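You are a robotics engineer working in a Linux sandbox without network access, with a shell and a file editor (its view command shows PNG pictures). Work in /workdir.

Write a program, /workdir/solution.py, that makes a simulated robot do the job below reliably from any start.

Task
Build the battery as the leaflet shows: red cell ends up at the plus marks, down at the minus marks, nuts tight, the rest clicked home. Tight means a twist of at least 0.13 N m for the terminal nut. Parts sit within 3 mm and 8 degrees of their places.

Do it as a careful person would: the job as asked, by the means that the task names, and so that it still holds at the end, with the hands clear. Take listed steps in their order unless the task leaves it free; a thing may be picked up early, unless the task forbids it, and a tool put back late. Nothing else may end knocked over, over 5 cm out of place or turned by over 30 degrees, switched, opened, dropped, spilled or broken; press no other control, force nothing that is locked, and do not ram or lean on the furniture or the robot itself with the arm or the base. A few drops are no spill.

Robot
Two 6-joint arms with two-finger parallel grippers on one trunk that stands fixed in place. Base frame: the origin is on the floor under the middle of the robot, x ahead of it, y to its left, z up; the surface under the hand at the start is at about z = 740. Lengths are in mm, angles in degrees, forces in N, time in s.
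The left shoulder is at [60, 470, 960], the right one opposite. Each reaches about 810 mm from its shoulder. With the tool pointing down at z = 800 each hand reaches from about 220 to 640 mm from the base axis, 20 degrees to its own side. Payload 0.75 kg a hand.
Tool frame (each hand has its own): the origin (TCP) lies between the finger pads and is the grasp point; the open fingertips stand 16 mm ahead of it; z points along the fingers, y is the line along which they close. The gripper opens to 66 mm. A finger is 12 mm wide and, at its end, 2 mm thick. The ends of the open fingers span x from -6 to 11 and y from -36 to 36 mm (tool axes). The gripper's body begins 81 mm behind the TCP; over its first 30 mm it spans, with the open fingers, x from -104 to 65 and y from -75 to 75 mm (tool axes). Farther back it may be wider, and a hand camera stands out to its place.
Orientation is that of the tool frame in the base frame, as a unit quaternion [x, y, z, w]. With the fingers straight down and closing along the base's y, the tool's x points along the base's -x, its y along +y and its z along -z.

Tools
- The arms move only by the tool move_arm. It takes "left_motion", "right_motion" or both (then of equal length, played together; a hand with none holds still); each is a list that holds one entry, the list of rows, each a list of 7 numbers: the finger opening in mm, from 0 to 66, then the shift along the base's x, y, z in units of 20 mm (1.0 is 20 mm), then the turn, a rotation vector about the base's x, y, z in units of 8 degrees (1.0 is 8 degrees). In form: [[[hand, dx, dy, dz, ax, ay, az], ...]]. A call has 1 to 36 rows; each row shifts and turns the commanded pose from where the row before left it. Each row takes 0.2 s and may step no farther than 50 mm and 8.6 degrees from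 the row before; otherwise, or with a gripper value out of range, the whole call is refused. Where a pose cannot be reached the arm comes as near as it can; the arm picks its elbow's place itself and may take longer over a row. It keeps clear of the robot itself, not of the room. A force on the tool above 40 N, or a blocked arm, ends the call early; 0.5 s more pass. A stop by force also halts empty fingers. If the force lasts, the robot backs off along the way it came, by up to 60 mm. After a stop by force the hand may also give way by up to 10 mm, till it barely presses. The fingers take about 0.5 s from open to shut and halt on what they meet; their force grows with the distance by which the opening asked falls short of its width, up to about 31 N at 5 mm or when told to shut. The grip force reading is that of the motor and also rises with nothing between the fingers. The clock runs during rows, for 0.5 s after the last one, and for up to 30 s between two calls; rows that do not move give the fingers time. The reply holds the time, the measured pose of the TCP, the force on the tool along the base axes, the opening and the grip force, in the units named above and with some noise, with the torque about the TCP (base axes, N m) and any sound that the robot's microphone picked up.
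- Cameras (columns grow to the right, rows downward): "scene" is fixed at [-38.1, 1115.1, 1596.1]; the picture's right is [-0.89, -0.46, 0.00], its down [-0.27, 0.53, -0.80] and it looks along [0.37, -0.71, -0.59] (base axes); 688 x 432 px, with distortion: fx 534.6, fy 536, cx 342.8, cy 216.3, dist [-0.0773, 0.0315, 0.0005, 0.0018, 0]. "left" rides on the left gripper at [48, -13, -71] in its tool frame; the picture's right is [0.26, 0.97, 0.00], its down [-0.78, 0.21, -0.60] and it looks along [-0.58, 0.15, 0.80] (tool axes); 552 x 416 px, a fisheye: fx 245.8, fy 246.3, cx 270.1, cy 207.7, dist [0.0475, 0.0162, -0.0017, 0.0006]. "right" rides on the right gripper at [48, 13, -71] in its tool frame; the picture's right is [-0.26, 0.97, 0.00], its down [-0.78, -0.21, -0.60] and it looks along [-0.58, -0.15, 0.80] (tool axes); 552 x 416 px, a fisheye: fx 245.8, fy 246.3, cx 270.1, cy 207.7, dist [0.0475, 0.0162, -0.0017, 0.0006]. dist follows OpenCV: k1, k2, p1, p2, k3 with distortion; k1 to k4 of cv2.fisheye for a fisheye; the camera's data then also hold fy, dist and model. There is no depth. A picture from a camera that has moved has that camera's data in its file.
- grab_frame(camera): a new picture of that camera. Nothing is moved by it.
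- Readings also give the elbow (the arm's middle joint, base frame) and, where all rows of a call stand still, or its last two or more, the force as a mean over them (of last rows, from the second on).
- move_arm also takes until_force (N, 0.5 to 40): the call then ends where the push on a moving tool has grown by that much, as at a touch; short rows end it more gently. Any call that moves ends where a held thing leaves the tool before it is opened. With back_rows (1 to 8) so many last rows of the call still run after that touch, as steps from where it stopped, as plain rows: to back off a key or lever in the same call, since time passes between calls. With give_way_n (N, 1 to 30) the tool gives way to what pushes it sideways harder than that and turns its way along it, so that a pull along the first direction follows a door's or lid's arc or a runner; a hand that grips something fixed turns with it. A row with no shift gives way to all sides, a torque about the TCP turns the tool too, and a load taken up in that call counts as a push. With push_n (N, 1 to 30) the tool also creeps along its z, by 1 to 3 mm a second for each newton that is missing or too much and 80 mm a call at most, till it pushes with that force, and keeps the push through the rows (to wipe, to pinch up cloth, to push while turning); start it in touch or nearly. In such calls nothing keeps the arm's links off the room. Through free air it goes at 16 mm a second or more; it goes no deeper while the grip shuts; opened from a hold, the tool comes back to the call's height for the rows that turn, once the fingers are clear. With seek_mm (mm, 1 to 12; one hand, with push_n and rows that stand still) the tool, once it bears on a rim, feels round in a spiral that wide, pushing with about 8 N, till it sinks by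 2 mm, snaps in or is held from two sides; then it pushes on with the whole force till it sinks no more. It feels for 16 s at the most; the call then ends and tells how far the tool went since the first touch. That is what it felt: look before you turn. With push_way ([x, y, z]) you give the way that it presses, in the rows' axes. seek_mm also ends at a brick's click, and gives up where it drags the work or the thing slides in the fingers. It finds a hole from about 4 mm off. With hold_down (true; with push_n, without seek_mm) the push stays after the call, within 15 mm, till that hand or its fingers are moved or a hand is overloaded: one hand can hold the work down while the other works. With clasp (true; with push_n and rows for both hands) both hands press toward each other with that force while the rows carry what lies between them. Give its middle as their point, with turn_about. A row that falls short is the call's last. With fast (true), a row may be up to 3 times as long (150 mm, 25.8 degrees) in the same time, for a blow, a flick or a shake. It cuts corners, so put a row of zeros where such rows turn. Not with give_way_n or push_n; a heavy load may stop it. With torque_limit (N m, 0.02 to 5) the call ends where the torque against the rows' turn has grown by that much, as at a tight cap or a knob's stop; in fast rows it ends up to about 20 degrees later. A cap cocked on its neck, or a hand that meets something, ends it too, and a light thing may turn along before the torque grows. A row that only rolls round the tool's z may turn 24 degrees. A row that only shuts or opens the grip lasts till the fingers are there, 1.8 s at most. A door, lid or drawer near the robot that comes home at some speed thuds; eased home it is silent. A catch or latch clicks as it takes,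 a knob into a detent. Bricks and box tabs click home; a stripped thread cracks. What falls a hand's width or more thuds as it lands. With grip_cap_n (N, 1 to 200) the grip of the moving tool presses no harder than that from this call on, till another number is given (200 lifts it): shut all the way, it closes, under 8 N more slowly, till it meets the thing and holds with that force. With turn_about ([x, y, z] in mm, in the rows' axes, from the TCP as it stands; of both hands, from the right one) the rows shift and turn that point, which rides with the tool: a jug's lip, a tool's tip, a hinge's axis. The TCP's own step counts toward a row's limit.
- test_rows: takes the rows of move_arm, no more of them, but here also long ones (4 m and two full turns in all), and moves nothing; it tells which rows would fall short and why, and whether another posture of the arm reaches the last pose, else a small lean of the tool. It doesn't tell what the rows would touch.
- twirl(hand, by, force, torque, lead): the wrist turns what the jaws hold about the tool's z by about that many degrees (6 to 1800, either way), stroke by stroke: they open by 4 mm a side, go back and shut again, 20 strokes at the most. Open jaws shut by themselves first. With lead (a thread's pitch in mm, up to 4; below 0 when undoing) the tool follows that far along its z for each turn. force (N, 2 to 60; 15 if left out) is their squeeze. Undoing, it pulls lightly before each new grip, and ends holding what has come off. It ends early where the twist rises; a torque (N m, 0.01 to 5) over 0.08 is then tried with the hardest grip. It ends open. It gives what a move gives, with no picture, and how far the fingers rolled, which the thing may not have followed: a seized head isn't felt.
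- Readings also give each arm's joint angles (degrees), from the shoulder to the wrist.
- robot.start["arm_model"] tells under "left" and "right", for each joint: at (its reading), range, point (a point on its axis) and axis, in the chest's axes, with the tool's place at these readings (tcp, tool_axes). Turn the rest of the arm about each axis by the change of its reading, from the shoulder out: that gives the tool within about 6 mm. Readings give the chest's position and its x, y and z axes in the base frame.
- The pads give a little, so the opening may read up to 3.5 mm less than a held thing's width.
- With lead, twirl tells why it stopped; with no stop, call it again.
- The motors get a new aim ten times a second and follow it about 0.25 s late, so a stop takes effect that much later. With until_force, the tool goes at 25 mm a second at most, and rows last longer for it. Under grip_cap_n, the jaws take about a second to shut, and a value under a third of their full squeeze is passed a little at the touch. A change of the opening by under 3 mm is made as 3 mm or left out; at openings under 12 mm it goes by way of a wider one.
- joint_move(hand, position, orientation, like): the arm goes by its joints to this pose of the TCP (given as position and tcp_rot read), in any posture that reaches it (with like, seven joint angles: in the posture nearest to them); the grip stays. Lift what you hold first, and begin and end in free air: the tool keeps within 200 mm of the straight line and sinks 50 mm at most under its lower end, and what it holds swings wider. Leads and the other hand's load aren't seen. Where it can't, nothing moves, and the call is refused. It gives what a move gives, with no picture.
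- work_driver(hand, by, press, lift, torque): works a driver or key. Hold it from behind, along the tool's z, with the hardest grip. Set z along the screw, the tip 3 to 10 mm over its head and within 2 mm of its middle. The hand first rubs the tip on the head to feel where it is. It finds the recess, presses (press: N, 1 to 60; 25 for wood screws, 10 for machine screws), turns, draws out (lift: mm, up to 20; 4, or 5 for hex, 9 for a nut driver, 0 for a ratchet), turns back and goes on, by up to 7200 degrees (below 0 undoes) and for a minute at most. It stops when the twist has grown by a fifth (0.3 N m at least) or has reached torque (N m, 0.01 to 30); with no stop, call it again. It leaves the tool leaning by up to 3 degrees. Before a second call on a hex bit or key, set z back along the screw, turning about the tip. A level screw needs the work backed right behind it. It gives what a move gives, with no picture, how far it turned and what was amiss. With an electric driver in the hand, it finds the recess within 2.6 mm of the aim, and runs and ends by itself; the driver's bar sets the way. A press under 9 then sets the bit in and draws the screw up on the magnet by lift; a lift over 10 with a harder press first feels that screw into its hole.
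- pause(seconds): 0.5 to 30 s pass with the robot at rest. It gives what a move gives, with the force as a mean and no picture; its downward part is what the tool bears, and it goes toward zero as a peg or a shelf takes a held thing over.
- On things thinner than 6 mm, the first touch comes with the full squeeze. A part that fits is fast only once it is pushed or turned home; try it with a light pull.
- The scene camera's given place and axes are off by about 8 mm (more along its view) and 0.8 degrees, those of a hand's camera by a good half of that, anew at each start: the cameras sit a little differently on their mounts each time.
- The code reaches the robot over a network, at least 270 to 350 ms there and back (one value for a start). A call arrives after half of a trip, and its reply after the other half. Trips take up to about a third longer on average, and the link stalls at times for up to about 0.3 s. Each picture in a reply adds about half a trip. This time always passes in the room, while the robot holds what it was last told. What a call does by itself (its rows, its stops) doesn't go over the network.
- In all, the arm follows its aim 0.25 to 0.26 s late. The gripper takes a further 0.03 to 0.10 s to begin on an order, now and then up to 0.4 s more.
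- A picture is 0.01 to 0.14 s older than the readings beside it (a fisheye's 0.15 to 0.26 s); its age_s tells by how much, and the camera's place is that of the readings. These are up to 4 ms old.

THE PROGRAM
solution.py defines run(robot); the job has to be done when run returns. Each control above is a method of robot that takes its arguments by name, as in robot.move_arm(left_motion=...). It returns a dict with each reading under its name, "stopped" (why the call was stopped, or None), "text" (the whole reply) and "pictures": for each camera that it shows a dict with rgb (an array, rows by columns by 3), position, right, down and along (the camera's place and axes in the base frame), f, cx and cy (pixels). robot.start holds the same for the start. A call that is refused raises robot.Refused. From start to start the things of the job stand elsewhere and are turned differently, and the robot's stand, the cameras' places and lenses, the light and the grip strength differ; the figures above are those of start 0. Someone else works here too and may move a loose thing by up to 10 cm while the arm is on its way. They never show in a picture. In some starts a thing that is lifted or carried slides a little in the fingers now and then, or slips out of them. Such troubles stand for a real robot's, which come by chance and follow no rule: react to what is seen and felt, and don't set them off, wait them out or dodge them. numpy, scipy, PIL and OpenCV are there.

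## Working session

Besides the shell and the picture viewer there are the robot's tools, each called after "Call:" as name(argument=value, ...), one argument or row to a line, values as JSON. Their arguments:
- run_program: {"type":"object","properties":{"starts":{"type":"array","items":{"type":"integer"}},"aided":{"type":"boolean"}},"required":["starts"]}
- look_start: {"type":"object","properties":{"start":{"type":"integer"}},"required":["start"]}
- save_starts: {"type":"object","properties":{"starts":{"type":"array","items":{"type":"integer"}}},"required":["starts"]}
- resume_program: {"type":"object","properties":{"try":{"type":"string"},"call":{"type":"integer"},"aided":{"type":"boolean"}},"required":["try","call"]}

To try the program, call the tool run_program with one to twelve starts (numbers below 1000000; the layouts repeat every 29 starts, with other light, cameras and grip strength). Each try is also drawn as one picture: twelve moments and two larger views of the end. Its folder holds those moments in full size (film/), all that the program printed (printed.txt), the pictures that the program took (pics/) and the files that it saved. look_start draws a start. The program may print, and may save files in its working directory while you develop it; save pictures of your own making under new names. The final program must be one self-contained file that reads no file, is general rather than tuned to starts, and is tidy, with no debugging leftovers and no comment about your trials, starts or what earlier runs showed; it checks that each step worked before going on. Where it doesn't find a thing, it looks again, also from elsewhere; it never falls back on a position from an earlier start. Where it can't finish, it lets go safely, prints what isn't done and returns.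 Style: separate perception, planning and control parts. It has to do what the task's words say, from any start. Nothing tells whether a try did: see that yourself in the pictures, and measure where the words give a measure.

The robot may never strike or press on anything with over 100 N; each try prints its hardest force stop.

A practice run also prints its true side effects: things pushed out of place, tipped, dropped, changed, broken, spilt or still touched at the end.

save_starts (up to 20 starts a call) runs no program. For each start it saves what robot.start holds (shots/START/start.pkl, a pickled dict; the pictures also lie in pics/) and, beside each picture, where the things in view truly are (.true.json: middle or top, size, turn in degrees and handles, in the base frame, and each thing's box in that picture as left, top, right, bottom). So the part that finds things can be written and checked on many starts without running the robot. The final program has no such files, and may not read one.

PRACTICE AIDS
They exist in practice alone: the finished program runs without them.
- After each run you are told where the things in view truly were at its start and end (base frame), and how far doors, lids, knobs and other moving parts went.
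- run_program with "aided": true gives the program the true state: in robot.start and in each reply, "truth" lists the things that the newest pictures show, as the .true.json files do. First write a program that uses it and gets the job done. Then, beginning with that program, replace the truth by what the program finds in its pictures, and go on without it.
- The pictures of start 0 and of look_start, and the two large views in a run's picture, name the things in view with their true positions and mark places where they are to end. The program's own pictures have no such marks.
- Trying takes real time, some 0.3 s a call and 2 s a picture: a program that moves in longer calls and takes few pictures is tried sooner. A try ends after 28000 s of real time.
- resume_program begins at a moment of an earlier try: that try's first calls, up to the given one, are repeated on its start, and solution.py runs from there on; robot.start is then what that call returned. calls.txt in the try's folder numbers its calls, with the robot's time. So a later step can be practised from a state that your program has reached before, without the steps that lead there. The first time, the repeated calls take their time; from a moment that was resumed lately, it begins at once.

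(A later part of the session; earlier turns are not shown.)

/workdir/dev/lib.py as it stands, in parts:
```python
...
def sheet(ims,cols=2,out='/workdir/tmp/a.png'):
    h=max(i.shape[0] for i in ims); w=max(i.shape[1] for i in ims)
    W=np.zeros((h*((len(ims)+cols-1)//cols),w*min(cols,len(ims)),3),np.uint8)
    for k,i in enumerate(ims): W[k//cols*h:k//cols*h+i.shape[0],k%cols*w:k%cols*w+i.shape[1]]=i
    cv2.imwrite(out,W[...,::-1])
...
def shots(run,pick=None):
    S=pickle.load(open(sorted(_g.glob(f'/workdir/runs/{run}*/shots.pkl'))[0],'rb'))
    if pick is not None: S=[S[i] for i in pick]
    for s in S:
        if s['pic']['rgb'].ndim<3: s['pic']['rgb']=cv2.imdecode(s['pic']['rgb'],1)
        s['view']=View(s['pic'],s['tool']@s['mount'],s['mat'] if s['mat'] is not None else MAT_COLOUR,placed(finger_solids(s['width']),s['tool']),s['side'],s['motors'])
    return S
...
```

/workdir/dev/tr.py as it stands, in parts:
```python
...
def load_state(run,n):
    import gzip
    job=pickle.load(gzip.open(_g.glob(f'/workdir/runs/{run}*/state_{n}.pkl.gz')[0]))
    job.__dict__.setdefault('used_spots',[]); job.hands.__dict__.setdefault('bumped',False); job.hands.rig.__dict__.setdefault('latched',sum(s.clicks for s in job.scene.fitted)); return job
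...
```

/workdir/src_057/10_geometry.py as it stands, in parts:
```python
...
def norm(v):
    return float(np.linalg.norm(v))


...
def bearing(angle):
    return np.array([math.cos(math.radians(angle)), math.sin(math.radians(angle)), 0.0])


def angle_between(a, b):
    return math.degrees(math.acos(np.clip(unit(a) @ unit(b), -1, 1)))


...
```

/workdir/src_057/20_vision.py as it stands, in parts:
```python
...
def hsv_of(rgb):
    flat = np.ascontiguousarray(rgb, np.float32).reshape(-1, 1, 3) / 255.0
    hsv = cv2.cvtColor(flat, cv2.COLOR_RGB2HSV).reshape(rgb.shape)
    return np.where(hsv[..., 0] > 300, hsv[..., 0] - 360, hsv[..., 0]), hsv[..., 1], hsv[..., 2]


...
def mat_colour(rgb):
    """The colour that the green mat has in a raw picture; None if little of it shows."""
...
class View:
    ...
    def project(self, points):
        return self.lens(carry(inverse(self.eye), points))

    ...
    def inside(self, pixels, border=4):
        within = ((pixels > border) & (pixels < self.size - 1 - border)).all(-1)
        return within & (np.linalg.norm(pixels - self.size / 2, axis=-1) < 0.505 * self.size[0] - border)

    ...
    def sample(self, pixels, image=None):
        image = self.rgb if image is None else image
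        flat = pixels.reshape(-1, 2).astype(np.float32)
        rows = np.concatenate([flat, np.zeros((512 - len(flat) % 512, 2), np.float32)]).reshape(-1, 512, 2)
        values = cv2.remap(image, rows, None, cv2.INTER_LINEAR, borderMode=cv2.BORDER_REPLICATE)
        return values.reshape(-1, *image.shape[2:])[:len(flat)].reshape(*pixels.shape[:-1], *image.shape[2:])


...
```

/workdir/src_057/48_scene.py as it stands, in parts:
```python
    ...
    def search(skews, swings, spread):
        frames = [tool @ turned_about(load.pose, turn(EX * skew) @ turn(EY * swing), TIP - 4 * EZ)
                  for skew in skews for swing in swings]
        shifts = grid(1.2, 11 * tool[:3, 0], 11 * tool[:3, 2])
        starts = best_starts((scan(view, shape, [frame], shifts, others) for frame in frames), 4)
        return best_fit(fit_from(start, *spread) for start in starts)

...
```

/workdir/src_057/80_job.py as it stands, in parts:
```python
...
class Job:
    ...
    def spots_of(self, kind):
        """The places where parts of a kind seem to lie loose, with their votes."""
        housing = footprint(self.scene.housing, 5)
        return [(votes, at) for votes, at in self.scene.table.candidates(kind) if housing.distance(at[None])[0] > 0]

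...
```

```bash
cd /workdir; for d in runs/059_*; do echo $d; grep -h "^!!\|RESULT\|pop\|^\*\*" $d/log.txt | cut -c1-170; done
```

```text
runs/059_start140
** #70 moved battery housing [379.  30. 899.] 0.0 1
** #73 moved battery housing [327. -14. 786.] -39.0 0
!! #73 Trouble the housing slipped out of the left hand | place_housing:130 move_housing:149 put_down:256 travel:57 move:37 check_load:33
** #77 moved battery housing [332. -20. 786.] -38.0 0
** #502 moved cell spacer [646.  87. 853.] -80.0 3
** #505 moved cell spacer [561. 370. 906.] 64.0 42
** #506 moved cell spacer [489. 481. 768.] 120.0 2
!! #524 Trouble the spacer slipped out of the left hand | complete:235 fit:249 bring:214 fetch:204 <genexpr>:204 pick:182 take:224 rise:47 move:37 check_load:33
** #568 moved cell spacer [489. 484. 860.] 120.0 0
** #692 moved terminal nut [ 375. -210.  747.] -122.0 0
!! #693 Trouble the nut is no longer where it was | complete:235 fit:249 bring:214 fetch:204 <genexpr>:204 pick:182 take:218 come_over:205
** #737 moved terminal nut [ 375. -210.  861.] -122.0 0
** #855 moved terminal nut [ 397. -287.  861.] -74.0 1
** #981 moved battery cover [ 633. -229.  873.] -89.0 0
!! #1138 Trouble the cap has swung in the fingers | complete:235 fit:251 insert:135 aim:80 measure:74
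RESULT 17 clicks 4 [] cpu 90
runs/059_start141
** #69 moved battery housing [382. 102. 896.] 170.0 1
** #72 moved battery housing [313.  28. 808.] 10.0 0
** #99 moved battery cover [328. -71. 868.] -71.0 1
** #102 moved battery cover [ 507. -467.  774.] 180.0 1
** #121 moved battery housing [313.  27. 895.] 10.0 1
** #124 moved battery housing [293. -30. 810.] -70.0 1
** #576 moved cell spacer [591. 416. 861.] 30.0 0
** #607 moved copper contact disc [497. -11. 860.] -165.0 1
** #652 moved copper contact disc [ 424. -378.  861.] 65.0 0
** #686 moved terminal nut [397. -71. 858.] -89.0 1
** #930 moved battery cover [ 503. -467.  864.] -180.0 1
** #933 moved battery cover [335.  49. 875.] -71.0 0
RESULT 17 clicks 4 [] cpu 102
runs/059_start142
** #70 moved copper contact disc [281. -57. 858.] -176.0 0
** #72 moved copper contact disc [ 482. -405.  761.] 164.0 1
** #91 moved battery housing [430.  28. 893.] -2.0 1
** #94 moved battery housing [323. -14. 812.] -39.0 1
!! #406 Trouble the cell slipped out of the left hand | complete:235 fit:249 bring:214 fetch:204 <genexpr>:204 pick:182 take:224 rise:47 move:37 check_load:33
** #587 moved cell spacer [309. 184. 860.] 43.0 1
** #589 moved cell spacer [356.  70. 867.] 140.0 1
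** #626 moved copper contact disc [ 379. -134.  860.] 136.0 0
** #653 moved copper contact disc [ 479. -406.  856.] 163.0 0
** #679 moved terminal nut [ 424. -120.  859.] -43.0 178
** #960 moved battery cover [590.  49. 876.] -69.0 1
RESULT 17 clicks 4 [] cpu 99
runs/059_start143
** #70 moved battery housing [591. 162. 897.] -131.0 4
** #73 moved battery housing [293. -26. 801.] -80.0 4
** #343 moved battery cell [547. 177. 751.] -62.0 90
!! #343 Trouble the cell slipped out of the left hand | complete:235 fit:249 bring:214 fetch:204 <genexpr>:204 pick:182 take:224 rise:47 move:37 check_load:33
** #344 moved battery cell [553. 166. 751.] -62.0 90
** #452 moved battery cell [551. 169. 860.] -63.0 90
** #520 moved cell spacer [404.  72. 859.] -92.0 1
** #553 moved copper contact disc [428. 210. 859.] -74.0 0
** #587 moved copper contact disc [ 635. -192.  853.] -106.0 1
** #626 moved terminal nut [402. -47. 862.] -150.0 0
!! #638 Trouble the nut has swung in the fingers | complete:235 fit:251 insert:138 is_caught:122 measure:74
** #642 moved terminal nut [393.   1. 769.] -102.0 2
** #662 moved terminal nut [395.  -1. 864.] -103.0 0
** #805 moved terminal nut [ 379. -111.  859.] 44.0 0
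!! #931 Trouble something is in the way at the cover | complete:235 fit:249 bring:214 fetch:204 <genexpr>:204 pick:176 push:241
** #943 moved battery cover [651.   1. 755.] 72.0 0
** #960 moved battery cover [645. -26. 755.] 84.0 0
** #973 moved battery cover [623.  10. 755.] 74.0 0
** #988 moved battery cover [623.   9. 872.] 73.0 1
RESULT 17 clicks 4 [] cpu 157
runs/059_start144
** #88 moved battery housing [417.  77. 897.] -164.0 0
** #91 moved battery housing [356.  17. 907.] 42.0 1
** #92 moved battery housing [316. -21. 809.] -39.0 1
** #114 moved blade fuse [ 481. -463.  744.] 1.0 90
!! #394 Trouble the cell slipped out of the left hand | complete:235 fit:249 bring:214 fetch:204 <genexpr>:204 pick:182 take:224 rise:47 move:37 check_load:33
** #616 moved cell spacer [602. 446. 859.] 17.0 0
** #649 moved copper contact disc [ 661. -404.  861.] 38.0 0
** #679 moved copper contact disc [ 726. -279.  857.] 112.0 1
** #706 moved terminal nut [ 362. -148.  862.] 63.0 1
!! #853 Trouble the nut slipped out of the right hand | complete:235 fit:249 bring:214 fetch:204 <genexpr>:204 pick:182 take:224 rise:47 move:37 check_load:33
** #899 moved terminal nut [ 484. -171.  865.] -24.0 90
** #901 moved terminal nut [ 482. -524.  769.] -9.0 1
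** #916 moved terminal nut [ 478. -527.  858.] -13.0 1
** #1054 moved battery cover [ 252. -162.  872.] 99.0 1
RESULT 17 clicks 4 [] cpu 90
runs/059_start145
** #71 moved battery housing [361. 224. 898.] 1.0 1
** #74 moved battery housing [278.  18. 806.] 80.0 1
** #386 moved battery cell [367.   1. 969.] -175.0 89
** #553 moved cell spacer [637. 340. 876.] 91.0 1
** #595 moved copper contact disc [399. 107. 861.] -145.0 0
** #639 moved copper contact disc [ 623. -242.  858.] -76.0 1
** #797 moved terminal nut [ 375. -107.  865.] 106.0 0
** #948 moved battery cover [582. 113. 869.] 22.0 0
** #1018 moved blade fuse [ 444. -226.  857.] 40.0 89
** #1020 moved blade fuse [378. -46. 768.] 143.0 90
** #1039 moved blade fuse [379. -48. 858.] -5.0 90
RESULT 17 clicks 4 [] cpu 81
runs/059_start146
** #69 moved battery housing [600. 109. 892.] 166.0 1
** #72 moved battery housing [289.  13. 813.] 70.0 1
** #96 moved battery housing [289.  12. 898.] 70.0 0
** #512 moved cell spacer [402.  39. 864.] 133.0 0
** #552 moved copper contact disc [514. -15. 858.] 138.0 1
** #646 moved copper contact disc [ 714. -345.  856.] -134.0 0
** #682 moved terminal nut [415. -91. 857.] 158.0 1
** #804 moved terminal nut [ 435. -137.  863.] -29.0 0
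** #954 moved battery cover [659. -87. 872.] 54.0 0
** #956 moved battery cover [280.  60. 872.] 98.0 1
RESULT 17 clicks 4 [] cpu 76
runs/059_start147
** #71 moved battery housing [582. -92. 897.] -170.0 0
** #74 moved battery housing [281. -30. 810.] -79.0 1
** #494 moved cell spacer [395. -58. 860.] 85.0 0
** #526 moved copper contact disc [ 305. -210.  859.] -178.0 0
** #550 moved copper contact disc [ 310. -352.  859.] -169.0 1
** #590 moved terminal nut [ 395. -272.  863.] 91.0 90
** #867 moved battery cover [ 662. -388.  871.] 66.0 0
** #935 moved balance board [ 481. -378.  877.] -95.0 1
!! #959 Trouble the cap is no longer where it was | complete:235 fit:249 bring:214 fetch:204 <genexpr>:204 pick:182 take:218 come_over:205
RESULT 17 clicks 4 [] cpu 75
runs/059_start148
** #72 moved battery cell [474. 474. 796.] 60.0 0
** #88 moved battery housing [499. -33. 893.] -169.0 1
** #91 moved battery housing [323.  -5. 813.] -39.0 1
** #476 moved cell spacer [705. 242. 858.] -157.0 1
** #478 moved cell spacer [479. 474. 765.] -60.0 1
** #495 moved cell spacer [473. 475. 857.] -59.0 1
** #498 moved cell spacer [353.  77. 865.] -39.0 1
** #529 moved copper contact disc [ 569. -187.  858.] 141.0 0
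** #556 moved copper contact disc [ 342. -234.  859.] 13.0 0
** #583 moved terminal nut [ 364. -304.  862.] -17.0 0
** #727 moved terminal nut [ 427. -156.  859.] -179.0 1
** #846 moved battery cover [ 699. -493.  862.] 45.0 1
** #887 moved blade fuse [ 458. -443.  857.] -12.0 90
!! #985 Trouble the cap has swung in the fingers | complete:235 fit:251 insert:135 aim:80 measure:74
RESULT 17 clicks 4 [] cpu 88
runs/059_start149
** #68 moved battery cover [269. -10. 755.] -123.0 0
!! #69 Trouble the cover is no longer where it was | place_housing:130 move_housing:142 clear_away:153 pick:182 take:218 come_over:205
** #114 moved battery cover [268. -11. 872.] -122.0 0
** #116 moved battery cover [ 478. -455.  774.] -180.0 8
** #136 moved battery housing [302. -24. 812.] -52.0 2
** #517 moved cell spacer [370. 160. 860.] -179.0 0
** #519 moved cell spacer [339.  63. 864.] 128.0 1
** #547 moved copper contact disc [ 306. -310.  861.] -91.0 0
** #577 moved copper contact disc [ 610. -332.  862.] -77.0 0
** #606 moved terminal nut [413. -39. 860.] 157.0 0
** #861 moved battery cover [ 478. -458.  869.] -179.0 0
RESULT 17 clicks 4 [] cpu 93
runs/059_start150
** #69 moved battery housing [345.   4. 900.] -9.0 0
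** #71 moved battery housing [307. -21. 805.] -61.0 0
** #492 moved cell spacer [667. 346. 866.] -38.0 18
** #495 moved cell spacer [349.  68. 865.] -61.0 0
** #538 moved copper contact disc [ 448. -300.  856.] -177.0 1
!! #561 Trouble no disc was found within reach | complete:235 fit:249 bring:214 fetch:207
!! #607 Trouble no disc was found within reach | complete:235 fit:249 bring:214 fetch:207
!! #653 Trouble no disc was found within reach | complete:235 fit:249 bring:214 fetch:207
!! #699 Trouble no disc was found within reach | complete:235 fit:249 bring:214 fetch:207
!! #745 Trouble no disc was found within reach | complete:235 fit:249 bring:214 fetch:207
!! #791 Trouble no disc was found within reach | complete:235 fit:249 bring:214 fetch:207
!! #837 Trouble no disc was found within reach | complete:235 fit:249 bring:214 fetch:207
!! #883 Trouble no disc was found within reach | complete:235 fit:249 bring:214 fetch:207
!! #929 Trouble no disc was found within reach | complete:235 fit:249 bring:214 fetch:207
!! #975 Trouble no disc was found within reach | complete:235 fit:249 bring:214 fetch:207
!! giving up a step failed again and again
RESULT 10 clicks 0 ['disc', 'nut', 'nut', 'cover', 'fuse', 'board', 'cap'] cpu 134
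runs/059_start151
** #74 moved battery housing [291. -29. 807.] -69.0 2
!! #131 Trouble the cell slipped out of the left hand | complete:235 fit:249 bring:214 fetch:204 <genexpr>:204 pick:182 take:224 rise:47 move:37 check_load:33
** #522 moved cell spacer [597. 235. 866.] -169.0 13
** #561 moved copper contact disc [ 520. -168.  870.] -164.0 22
** #584 moved copper contact disc [ 546. -141.  746.] -171.0 0
!! #585 Trouble the disc is no longer where it was | complete:235 fit:249 bring:214 fetch:204 <genexpr>:204 pick:182 take:218 come_over:205
** #630 moved copper contact disc [ 546. -141.  857.] -169.0 0
** #657 moved terminal nut [381. -79. 862.] 93.0 1
** #757 moved terminal nut [ 342. -238.  861.] -135.0 1
** #883 moved battery cover [ 737. -300.  885.] 148.0 1
** #885 moved battery cover [338.  62. 870.] -68.0 1
** #992 moved balance board [ 485. -341.  876.] -108.0 1
RESULT 17 clicks 4 [] cpu 81
```

View /workdir/runs/059_start150/film.png

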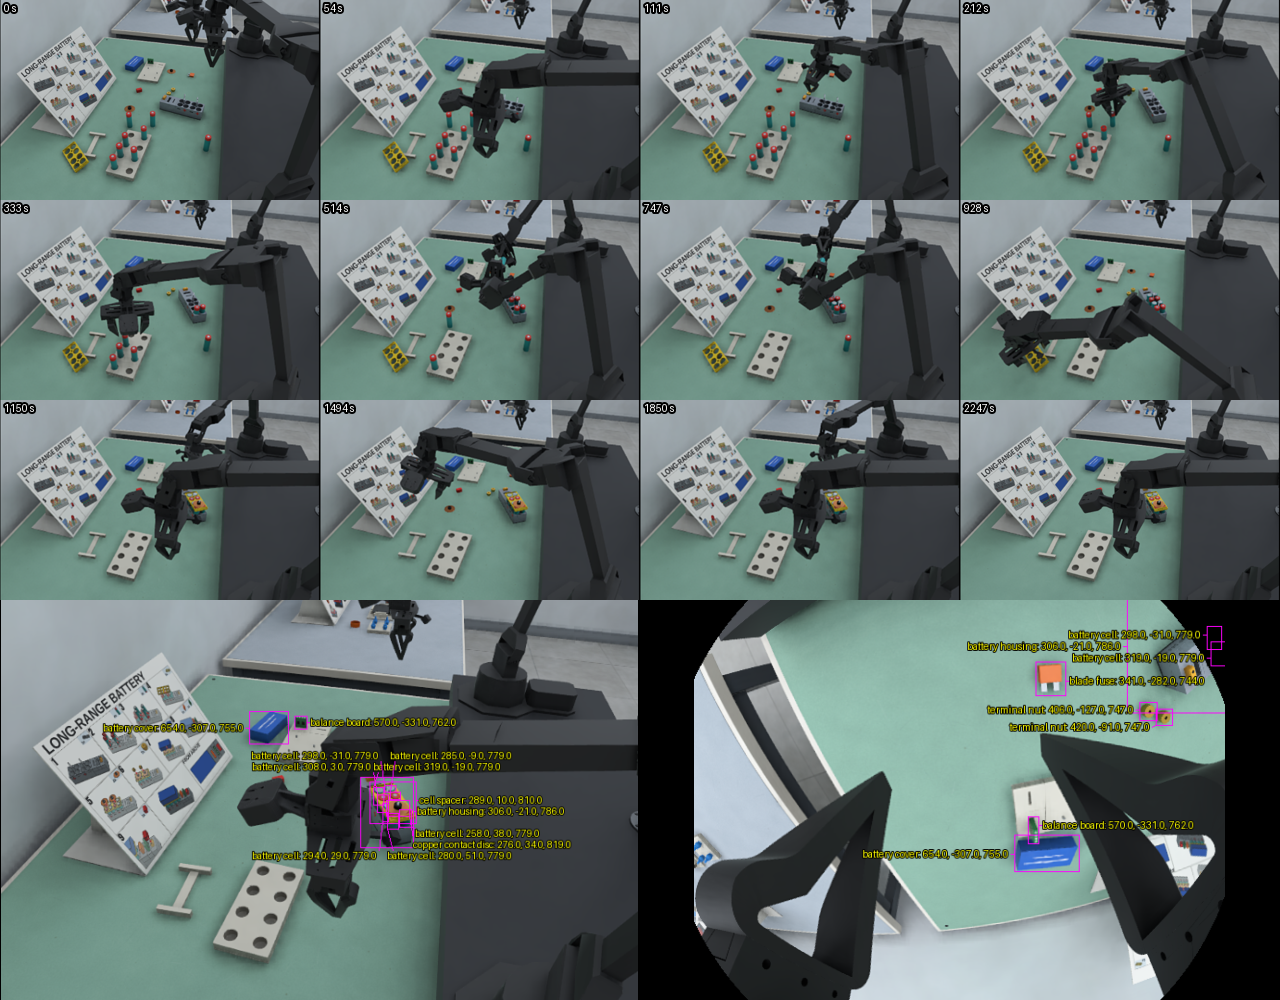

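```bash
cd /workdir; grep -h "checkpoint" runs/059_start150/log.txt | tail -2; awk '/checkpoint 55/{f=1} f' runs/059_start150/log.txt | grep -v housing | head -40 | cut -c1-150; grep -h "look disc\|again disc" runs/059_start150/log.txt | head -4; cd dev; python - <<'EOF'
from tr import *
import glob
n=max(int(f.split('_')[-1].split('.')[0]) for f in glob.glob('/workdir/runs/059_start150/state_*'))
job=load_state('059_start150',n); print(n,job.spots_of(DISC))
at=np.array([565,45,744.])
for i,g in enumerate(job.scene.table.glances):
    px=g.view.project(at)
    if g.view.inside(px):
        B=[(b.colour,b.size,int(b.size*(norm(at-g.view.eye[:3,3])/g.view.focal[0])**2),b.whole,b.on_mat) for b in g.blobs if norm(b.pixel-px)<20]
        print(i,px,B,g.heights[int(px[1]),int(px[0])])
EOF
```

```text
== checkpoint 519 spacer t=975 real 904
== checkpoint 552 disc t=1049 real 960
== checkpoint 552 disc t=1049 real 960
  #555 look disc s150 sup 0.16 9 [336.5 -281.9 742.6] err [60.5 -315.9 -76.4] tilt 17/0 
  #557 askew disc s151 sup 0.61 17 [281.2 24.8 820.0] err [5.2 -9.2 1.0] tilt 69/0 [-52.2 -1.2 4.0 60.4 39.7 56.7]
  #559 again disc s152 sup 0.09 1 [281.3 29.2 816.0] err [5.3 -4.8 -3.0] tilt 70/0 [-56.1 0.8 0.1 59.6 42.7 58.5]
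  #559 askew disc s152 sup 0.46 12 [276.9 19.5 828.2] err [0.9 -14.5 9.2] tilt 114/0 [-49.9 -8.3 16.5 84.9 81.5 37.1]
  #561 askew disc s153 sup 0.53 16 [284.9 14.5 828.0] err [8.9 -19.5 9.0] tilt 128/0 [-40.6 -3.2 17.4 113.7 65.9 32.7]
Once more: no disc was found within reach.
!! #561 Trouble no disc was found within reach | complete:235 fit:249 bring:214 fetch:207
  #595 look disc s168 sup 0.64 37 [568.8 43.8 749.8] err [3.8 -1.2 3.8] tilt 1/0 
  #598 again disc s169 sup 0.38 22 [571.0 44.4 745.7] err [6.0 -0.6 -0.3] tilt 1/0 
  #601 look disc s170 sup 0.33 19 [338.1 -288.0 742.9] err [62.1 -322.0 -76.1] tilt 24/0 
  #603 askew disc s171 sup 0.63 19 [281.1 26.6 817.8] err [5.1 -7.4 -1.2] tilt 70/0 [-54.2 -0.8 1.9 53.7 48.6 51.1]
  #605 again disc s172 sup 0.23 3 [279.6 31.3 813.9] err [3.6 -2.7 -5.1] tilt 70/0 [-59.1 -0.1 -2.0 52.0 51.4 53.1]
  #605 askew disc s172 sup 0.45 13 [274.8 16.1 835.2] err [-1.2 -17.9 16.2] tilt 104/0 [-48.5 -11.6 22.6 77.4 75.0 41.6]
  #607 askew disc s173 sup 0.58 15 [287.9 18.7 823.8] err [11.9 -15.3 4.8] tilt 139/0 [-42.5 0.7 14.0 93.6 104.8 19.5]
Once more: no disc was found within reach.
!! #607 Trouble no disc was found within reach | complete:235 fit:249 bring:214 fetch:207
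  #640 look disc s188 sup 0.27 15 [351.2 -278.0 740.4] err [75.2 -312.0 -78.6] tilt 29/0 
  #643 look disc s189 sup 0.72 42 [568.8 43.1 748.7] err [3.8 -1.9 2.7] tilt 0/0 
  #646 again disc s190 sup 0.38 22 [571.5 43.5 745.2] err [6.5 -1.5 -0.8] tilt 1/0 
  #649 askew disc s191 sup 0.39 11 [274.7 16.6 829.9] err [-1.3 -17.4 10.9] tilt 148/0 [-46.3 -11.5 20.5 143.7 55.9 30.6]
  #651 askew disc s192 sup 0.56 14 [280.7 13.9 834.5] err [4.7 -20.1 15.5] tilt 90/0 [-38.8 -3.4 20.5 86.2 -33.9 41.4]
  #653 again disc s193 sup 0.28 11 [275.9 11.5 828.0] err [-0.1 -22.5 9.0] tilt 89/0 [-39.2 -8.8 13.8 85.5 -32.6 42.7]
  #653 askew disc s193 sup 0.44 11 [272.4 18.9 831.6] err [-3.6 -15.1 12.6] tilt 107/0 [-50.0 -9.5 19.2 108.6 19.9 37.6]
Once more: no disc was found within reach.
!! #653 Trouble no disc was found within reach | complete:235 fit:249 bring:214 fetch:207
  #687 look disc s208 sup 0.78 45 [568.8 43.8 749.6] err [3.8 -1.2 3.6] tilt 1/0 
  #690 again disc s209 sup 0.38 22 [571.4 44.0 747.0] err [6.4 -1.0 1.0] tilt 0/0 
  #693 look disc s210 sup 0.26 15 [336.2 -275.2 744.4] err [60.2 -309.2 -74.6] tilt 22/0 
  #695 askew disc s211 sup 0.55 17 [281.4 25.2 819.6] err [5.4 -8.8 0.6] tilt 70/0 [-52.5 -0.4 3.8 62.3 39.5 55.5]
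  #697 again disc s212 sup 0.17 2 [279.1 32.6 813.1] err [3.1 -1.4 -5.9] tilt 76/0 [-60.1 1.6 -2.3 68.1 40.4 52.5]
  #697 askew disc s212 sup 0.46 13 [280.1 20.6 834.2] err [4.1 -13.4 15.2] tilt 114/0 [-49.5 -6.5 22.4 58.7 103.2 43.7]
  #699 askew disc s213 sup 0.59 17 [284.5 15.9 834.0] err [8.5 -18.1 15.0] tilt 81/0 [-38.5 0.9 19.1 75.6 -36.3 47.9]
Once more: no disc was found within reach.
!! #699 Trouble no disc was found within reach | complete:235 fit:249 bring:214 fetch:207
  #733 look disc s228 sup 0.83 48 [569.1 43.3 749.6] err [4.1 -1.7 3.6] tilt 0/0 
  #736 again disc s229 sup 0.38 22 [571.6 44.0 747.0] err [6.6 -1.0 1.0] tilt 0/0 
  #739 look disc s230 sup 0.23 13 [351.5 -278.3 743.8] err [75.5 -312.3 -75.2] tilt 28/0 
  #741 askew disc s231 sup 0.70 16 [281.1 26.4 817.8] err [5.1 -7.6 -1.2] tilt 68/0 [-53.8 -0.8 1.7 52.3 47.0 51.5]
  #743 again disc s232 sup 0.00 0 [281.1 26.4 817.8] err [5.1 -7.6 -1.2] tilt 68/0 [-53.8 -0.8 1.7 52.3 47.0 51.5]
  #522 look disc s140 sup 1.00 58 [568.8 43.9 749.1] err [3.8 -1.1 3.1] tilt 1/0 
  #525 again disc s141 sup 0.38 22 [571.9 43.8 747.2] err [6.9 -1.2 1.2] tilt 1/0 
  #528 look disc s142 sup 0.29 17 [352.3 -275.3 746.5] err [-94.7 22.7 0.5] tilt 1/0 
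  #530 look disc s143 sup 1.00 58 [449.5 -298.6 750.1] err [2.5 -0.6 4.1] tilt 1/0 
552 [(3.0, array([ 336.31, -283.45,  744.  ]))]
0 [ 29.55 179.85] [] 105
1 [226.44 260.76] [('orange', np.int32(153), 623, np.True_, np.True_)] 105
2 [383.58 201.93] [] 105
3 [193.6 119.1] [('yellow', np.int32(572), 1011, np.True_, np.True_), ('orange', np.int32(15), 26, np.True_, np.False_)] 105
4 [354.79 174.24] [('yellow', np.int32(198), 502, np.True_, np.True_), ('orange', np.int32(21), 53, np.True_, np.False_)] 105
5 [385.75 267.63] [('orange', np.int32(22), 114, np.False_, np.False_)] 105
6 [538.56 162.11] [('orange', np.int32(88), 653, np.True_, np.True_)] 26
7 [355.07 268.36] [('orange', np.int32(112), 550, np.True_, np.True_)] 105
8 [203.43 235.39] [] 105
9 [271.42 112.53] [] 105
10 [150.42 189.6 ] [] 105
11 [147.47 285.14] [('orange', np.int32(27), 182, np.False_, np.True_)] 105
14 [294.91 246.68] [('orange', np.int32(229), 553, np.True_, np.True_)] 105
15 [461.38  91.31] [] 105
16 [406.33 218.98] [] 105
18 [ 97.79 162.21] [] 105
21 [ 68.7  178.26] [] 105
22 [494.24  83.58] [] 105
23 [206.91 268.84] [('orange', np.int32(223), 593, np.True_, np.True_)] 105
24 [500.88  94.49] [] 105
25 [355.91 218.12] [] 105
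26 [123.28 113.24] [] 105
27 [261.69 251.87] [] 105
28 [261.35 216.96] [] 76
29 [352.18 245.11] [] 105
30 [371.17 295.87] [] 105
31 [178.97 245.41] [('orange', np.int32(444), 758, np.True_, np.True_)] 105
33 [154.05 249.56] [] 105
34 [174.04 215.26] [] 105
35 [501.27  74.39] [] 26
36 [517.83 139.87] [] 105
37 [ 93.22 234.94] [] 105
39 [ 51.88 222.18] [] 105
40 [ 84.29 185.43] [] 105
41 [258.68 271.65] [('orange', np.int32(230), 657, np.True_, np.True_)] 105
42 [255.86 300.87] [('orange', np.int32(225), 543, np.True_, np.True_)] 105
44 [320.7  289.95] [('orange', np.int32(215), 527, np.True_, np.True_)] 26
45 [ 31.74 186.01] [('red', np.int32(48), 85, np.True_, np.True_), ('orange', np.int32(33), 59, np.True_, np.True_)] 105
46 [ 67.63 163.92] [] 105
47 [478.   86.3] [] 105
48 [520.86 107.91] [] 105
49 [111.51 203.73] [] 105
50 [441.73 191.58] [('yellow', np.int32(42), 74, np.True_, np.True_), ('yellow', np.int32(129), 227, np.True_, np.True_), ('orange', np.int32(176), 311, np.True_, np.True_)] 38
51 [ 95.07 225.07] [] 105
52 [127.63 185.16] [('yellow', np.int32(62), 126, np.False_, np.True_), ('orange', np.int32(80), 163, np.False_, np.True_)] 105
53 [257.39 342.64] [] 26
54 [ 78.42 182.84] [] 105
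55 [ 55.9  206.83] [] 105
56 [207.16  23.75] [] 105
57 [367.49 134.73] [('yellow', np.int32(512), 574, np.True_, np.True_), ('orange', np.int32(29), 32, np.True_, np.False_)] 105
58 [169.37 149.45] [] 105
59 [195.5  109.93] [] 105
60 [233.21 354.47] [] 105
61 [363.19 247.02] [] 105
62 [379.71 277.97] [] 105
63 [ 32.36 179.69] [] 105
65 [  5.51 186.79] [('orange', np.int32(89), 200, False, np.True_)] 105
66 [ 45.2  159.52] [] 105
67 [146.52 322.11] [('orange', np.int32(48), 104, np.False_, np.True_)] 105
68 [107.25 208.25] [] 105
69 [ 89.29 233.7 ] [('orange', np.int32(349), 736, np.True_, np.True_)] 105
70 [344.97 314.88] [('orange', np.int32(70), 255, np.False_, np.True_)] 105
72 [235.56 343.05] [('orange', np.int32(107), 349, np.True_, np.True_)] 105
73 [238.2  303.66] [('orange', np.int32(131), 512, np.True_, np.True_)] 105
74 [251.01 341.14] [('orange', np.int32(298), 695, np.True_, np.True_)] 105
78 [200.67 310.49] [('orange', np.int32(164), 501, np.True_, np.True_)] 26
79 [ 24.74 117.32] [('orange', np.int32(154), 357, np.True_, np.True_)] 105
80 [71.76 83.43] [('orange', np.int32(170), 460, np.True_, np.True_)] 105
81 [362.98 202.6 ] [('orange', np.int32(120), 227, np.False_, np.True_)] 105
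82 [410.68 206.81] [('orange', np.int32(229), 543, np.True_, np.True_)] 105
83 [278.04 132.14] [] 105
84 [258.97 176.91] [('yellow', np.int32(281), 266, np.True_, np.True_), ('orange', np.int32(42), 39, np.True_, np.False_)] 105
85 [396.22 309.79] [('orange', np.int32(111), 440, np.True_, np.True_)] 105
86 [472.96 255.58] [('orange', np.int32(89), 284, np.False_, np.True_)] 105
87 [ 29.96 224.02] [('orange', np.int32(213), 675, np.True_, np.True_)] 105
88 [257.42 372.65] [('orange', np.int32(82), 242, np.True_, np.True_)] 105
89 [257.16 330.99] [('orange', np.int32(54), 183, np.False_, np.True_)] 105
90 [133.97 262.48] [] 105
91 [133.57 271.79] [] 105
```

```bash
cd /workdir/dev; sed -n '/^def shots/,/^def [a-z]/p' lib.py | head -20; python - <<'EOF'
from tr import *
S=shots('059_start150',[3,4,7,14,140,141,168,169,143,144]); ims=[]
for s in S:
    v=s['view']; at=np.array([568,44,744.]) if len(ims)<8 else np.array([449,-298,744.]); c=v.project(at)
    ring=v.sample(v.project(at+[bearing(a)*16 for a in range(0,360,30)])); h,sa,va=hsv_of(ring)
    print(s['side'],s['mat'],'h',np.round(h),'s',np.round(sa,2).mean(),'v',va.mean(),'ray %.0f'%angle_between(at-v.eye[:3,3],-EZ))
    im=cv2.getRectSubPix(np.clip(v.rgb,0,255).astype(np.uint8),(90,90),tuple(map(float,c))); ims.append(cv2.resize(im,(270,270),interpolation=cv2.INTER_CUBIC))
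sheet(ims,5)
EOF
```

```text
def shots(run,pick=None):
    S=pickle.load(open(sorted(_g.glob(f'/workdir/runs/{run}*/shots.pkl'))[0],'rb'))
    if pick is not None: S=[S[i] for i in pick]
    for s in S:
        if s['pic']['rgb'].ndim<3: s['pic']['rgb']=cv2.imdecode(s['pic']['rgb'],1)
        s['view']=View(s['pic'],s['tool']@s['mount'],s['mat'] if s['mat'] is not None else MAT_COLOUR,placed(finger_solids(s['width']),s['tool']),s['side'],s['motors'])
    return S
def label(im,t):
left [201. 252. 231.] h [137. 140. 142. 140. 140.  47.  45. 132. 143. 137. 137. 137.] s 0.13916667 v 0.23664995 ray 56
left [199.2 249.6 228.9] h [139. 147. 134. 144. 137. 138. 136. 137. 137. 134. 142. 139.] s 0.14333333 v 0.20550625 ray 56
left [201.79 252.28 231.68] h [143. 144. 144. 137.  36.  32.  53. 129. 144. 144. 144. 144.] s 0.22083335 v 0.60895735 ray 52
right [145.43 187.47 175.47] h [150. 135.  29. 137.  25.  25.  28. 152. 147. 152. 148. 147.] s 0.20416664 v 0.19130279 ray 46
left [180.62 226.76 207.14] h [28. 28. 29. 29. 31. 32. 33. 35. 32. 29. 28. 28.] s 0.58166665 v 0.7570338 ray 16
left [183.43 230.13 210.4 ] h [49. 47. 47. 48. 51. 52. 51. 51. 53. 53. 52. 52.] s 0.4025 v 0.7604192 ray 27
left [203.29 251.11 233.08] h [33. 34. 36. 39. 42. 45. 48. 49. 45. 41. 37. 34.] s 0.5183333 v 0.6862872 ray 16
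left [204.1  252.28 233.66] h [62. 60. 58. 64. 67. 67. 67. 66. 67. 66. 66. 66.] s 0.3658333 v 0.70454377 ray 26
right [141.74 183.08 171.03] h [28. 27. 27. 27. 27. 28. 28. 28. 28. 28. 28. 27.] s 0.6108334 v 0.76283336 ray 18
right [144.52 186.36 174.02] h [28. 29. 30. 31. 31. 32. 31. 30. 29. 28. 29. 28.] s 0.5683333 v 0.93265504 ray 19
```

View /workdir/tmp/a.png

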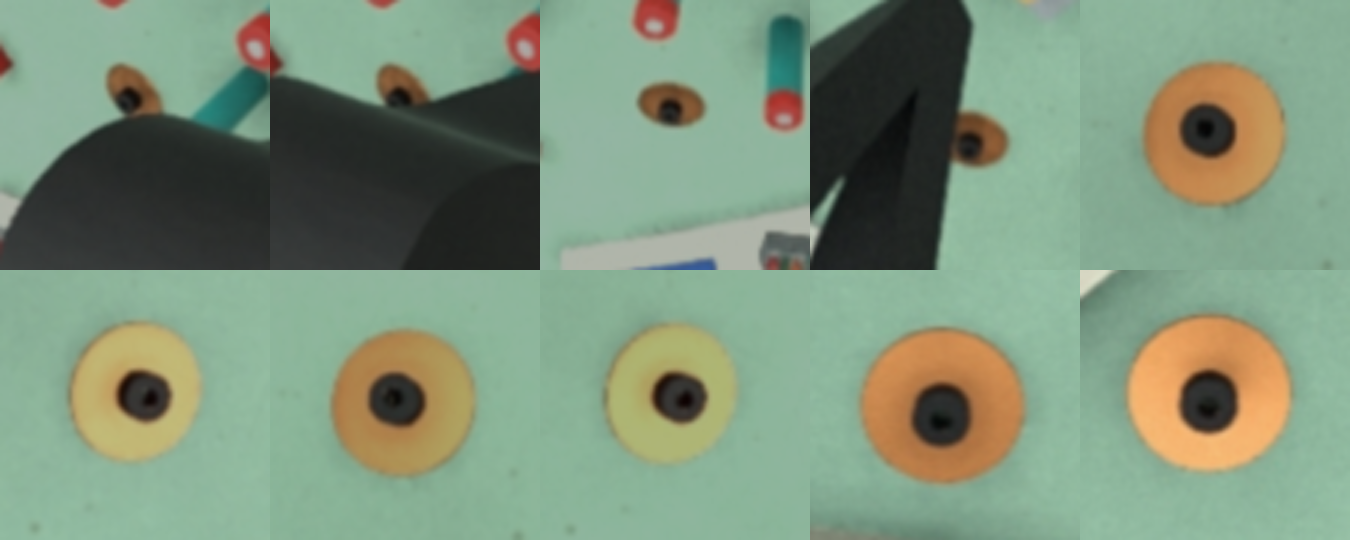

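```bash
cd /workdir/dev; cat > t_light.py <<'EOF'
from lib import *
import glob,re
R={}
for f in glob.glob('/workdir/runs/*/pics/000_left.png')+glob.glob('/workdir/shots/*/pics/000_left.png'):
    n=int(re.search(r'(?:start|shots/)(\d+)/',f).group(1))
    if n in R: continue
    R[n]=[mat_colour(cv2.imread(g)[...,::-1]) for g in (f,f.replace('left','right'))]
A=[(n,s,m) for n,ms in R.items() for s,m in zip('LR',ms) if m is not None]
print(len(R),'starts; none:',[(n,[m is None for m in ms]) for n,ms in R.items() if any(m is None for m in ms)])
G=np.array([a[2] for a in A]); print('percentiles',np.percentile(G,[0,2,10,50,90,98,100],axis=0))
for k,name in ((0,'R'),(1,'G')):
    o=np.argsort(G[:,k]); print(name,'low',[(A[i][0],A[i][1],A[i][2].astype(int).tolist()) for i in o[:6]]); print(name,'high',[(A[i][0],A[i][1],A[i][2].astype(int).tolist()) for i in o[::-1][:10]])
EOF
python t_light.py
```

```text
91 starts; none: []
percentiles [[ 95.   120.   107.  ]
 [105.86 139.62 124.24]
 [120.   152.1  136.  ]
 [136.   176.5  158.5 ]
 [164.9  212.9  192.  ]
 [178.76 224.38 205.76]
 [199.   250.   229.  ]]
R low [(131, 'L', [95, 120, 107]), (97, 'L', [99, 131, 118]), (58, 'L', [100, 130, 119]), (143, 'L', [104, 139, 125]), (146, 'L', [107, 141, 126]), (23, 'L', [109, 146, 129])]
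R high [(150, 'L', [199, 250, 229]), (138, 'L', [195, 244, 215]), (116, 'R', [182, 225, 192]), (64, 'R', [180, 219, 191]), (118, 'L', [178, 222, 196]), (10, 'R', [172, 220, 198]), (16, 'R', [172, 226, 209]), (16, 'L', [170, 224, 207]), (110, 'L', [169, 218, 189]), (133, 'L', [169, 220, 200])]
G low [(131, 'L', [95, 120, 107]), (58, 'L', [100, 130, 119]), (97, 'L', [99, 131, 118]), (143, 'L', [104, 139, 125]), (136, 'R', [110, 140, 123]), (146, 'L', [107, 141, 126])]
G high [(150, 'L', [199, 250, 229]), (138, 'L', [195, 244, 215]), (16, 'R', [172, 226, 209]), (116, 'R', [182, 225, 192]), (16, 'L', [170, 224, 207]), (118, 'L', [178, 222, 196]), (10, 'R', [172, 220, 198]), (133, 'L', [169, 220, 200]), (64, 'R', [180, 219, 191]), (147, 'R', [165, 219, 203])]
```

```bash
cd /workdir; ls; cat solution.py | head -5; ls src; wc -l src/*.py; diff -rq src src_057
```

```text
dev
final.py
final_057.py
pics
runs
shots
solution.py
src
src_036
src_044
src_053
src_057
start0
tmp
import sys; sys.path.insert(0,'/workdir/dev')
import tr
def run(robot): tr.whole(robot)
00_head.py
10_geometry.py
15_arm.py
20_vision.py
25_hand.py
30_parts.py
40_calibration.py
45_survey.py
48_scene.py
50_planning.py
55_layout.py
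60_arm_control.py
70_skills.py
75_fitting.py
77_screwing.py
80_job.py
    15 src/00_head.py
   156 src/10_geometry.py
    87 src/15_arm.py
   385 src/20_vision.py
    72 src/25_hand.py
   199 src/30_parts.py
    55 src/40_calibration.py
   101 src/45_survey.py
   198 src/48_scene.py
   359 src/50_planning.py
   127 src/55_layout.py
   215 src/60_arm_control.py
   359 src/70_skills.py
   170 src/75_fitting.py
   100 src/77_screwing.py
   327 src/80_job.py
  2925 total
```

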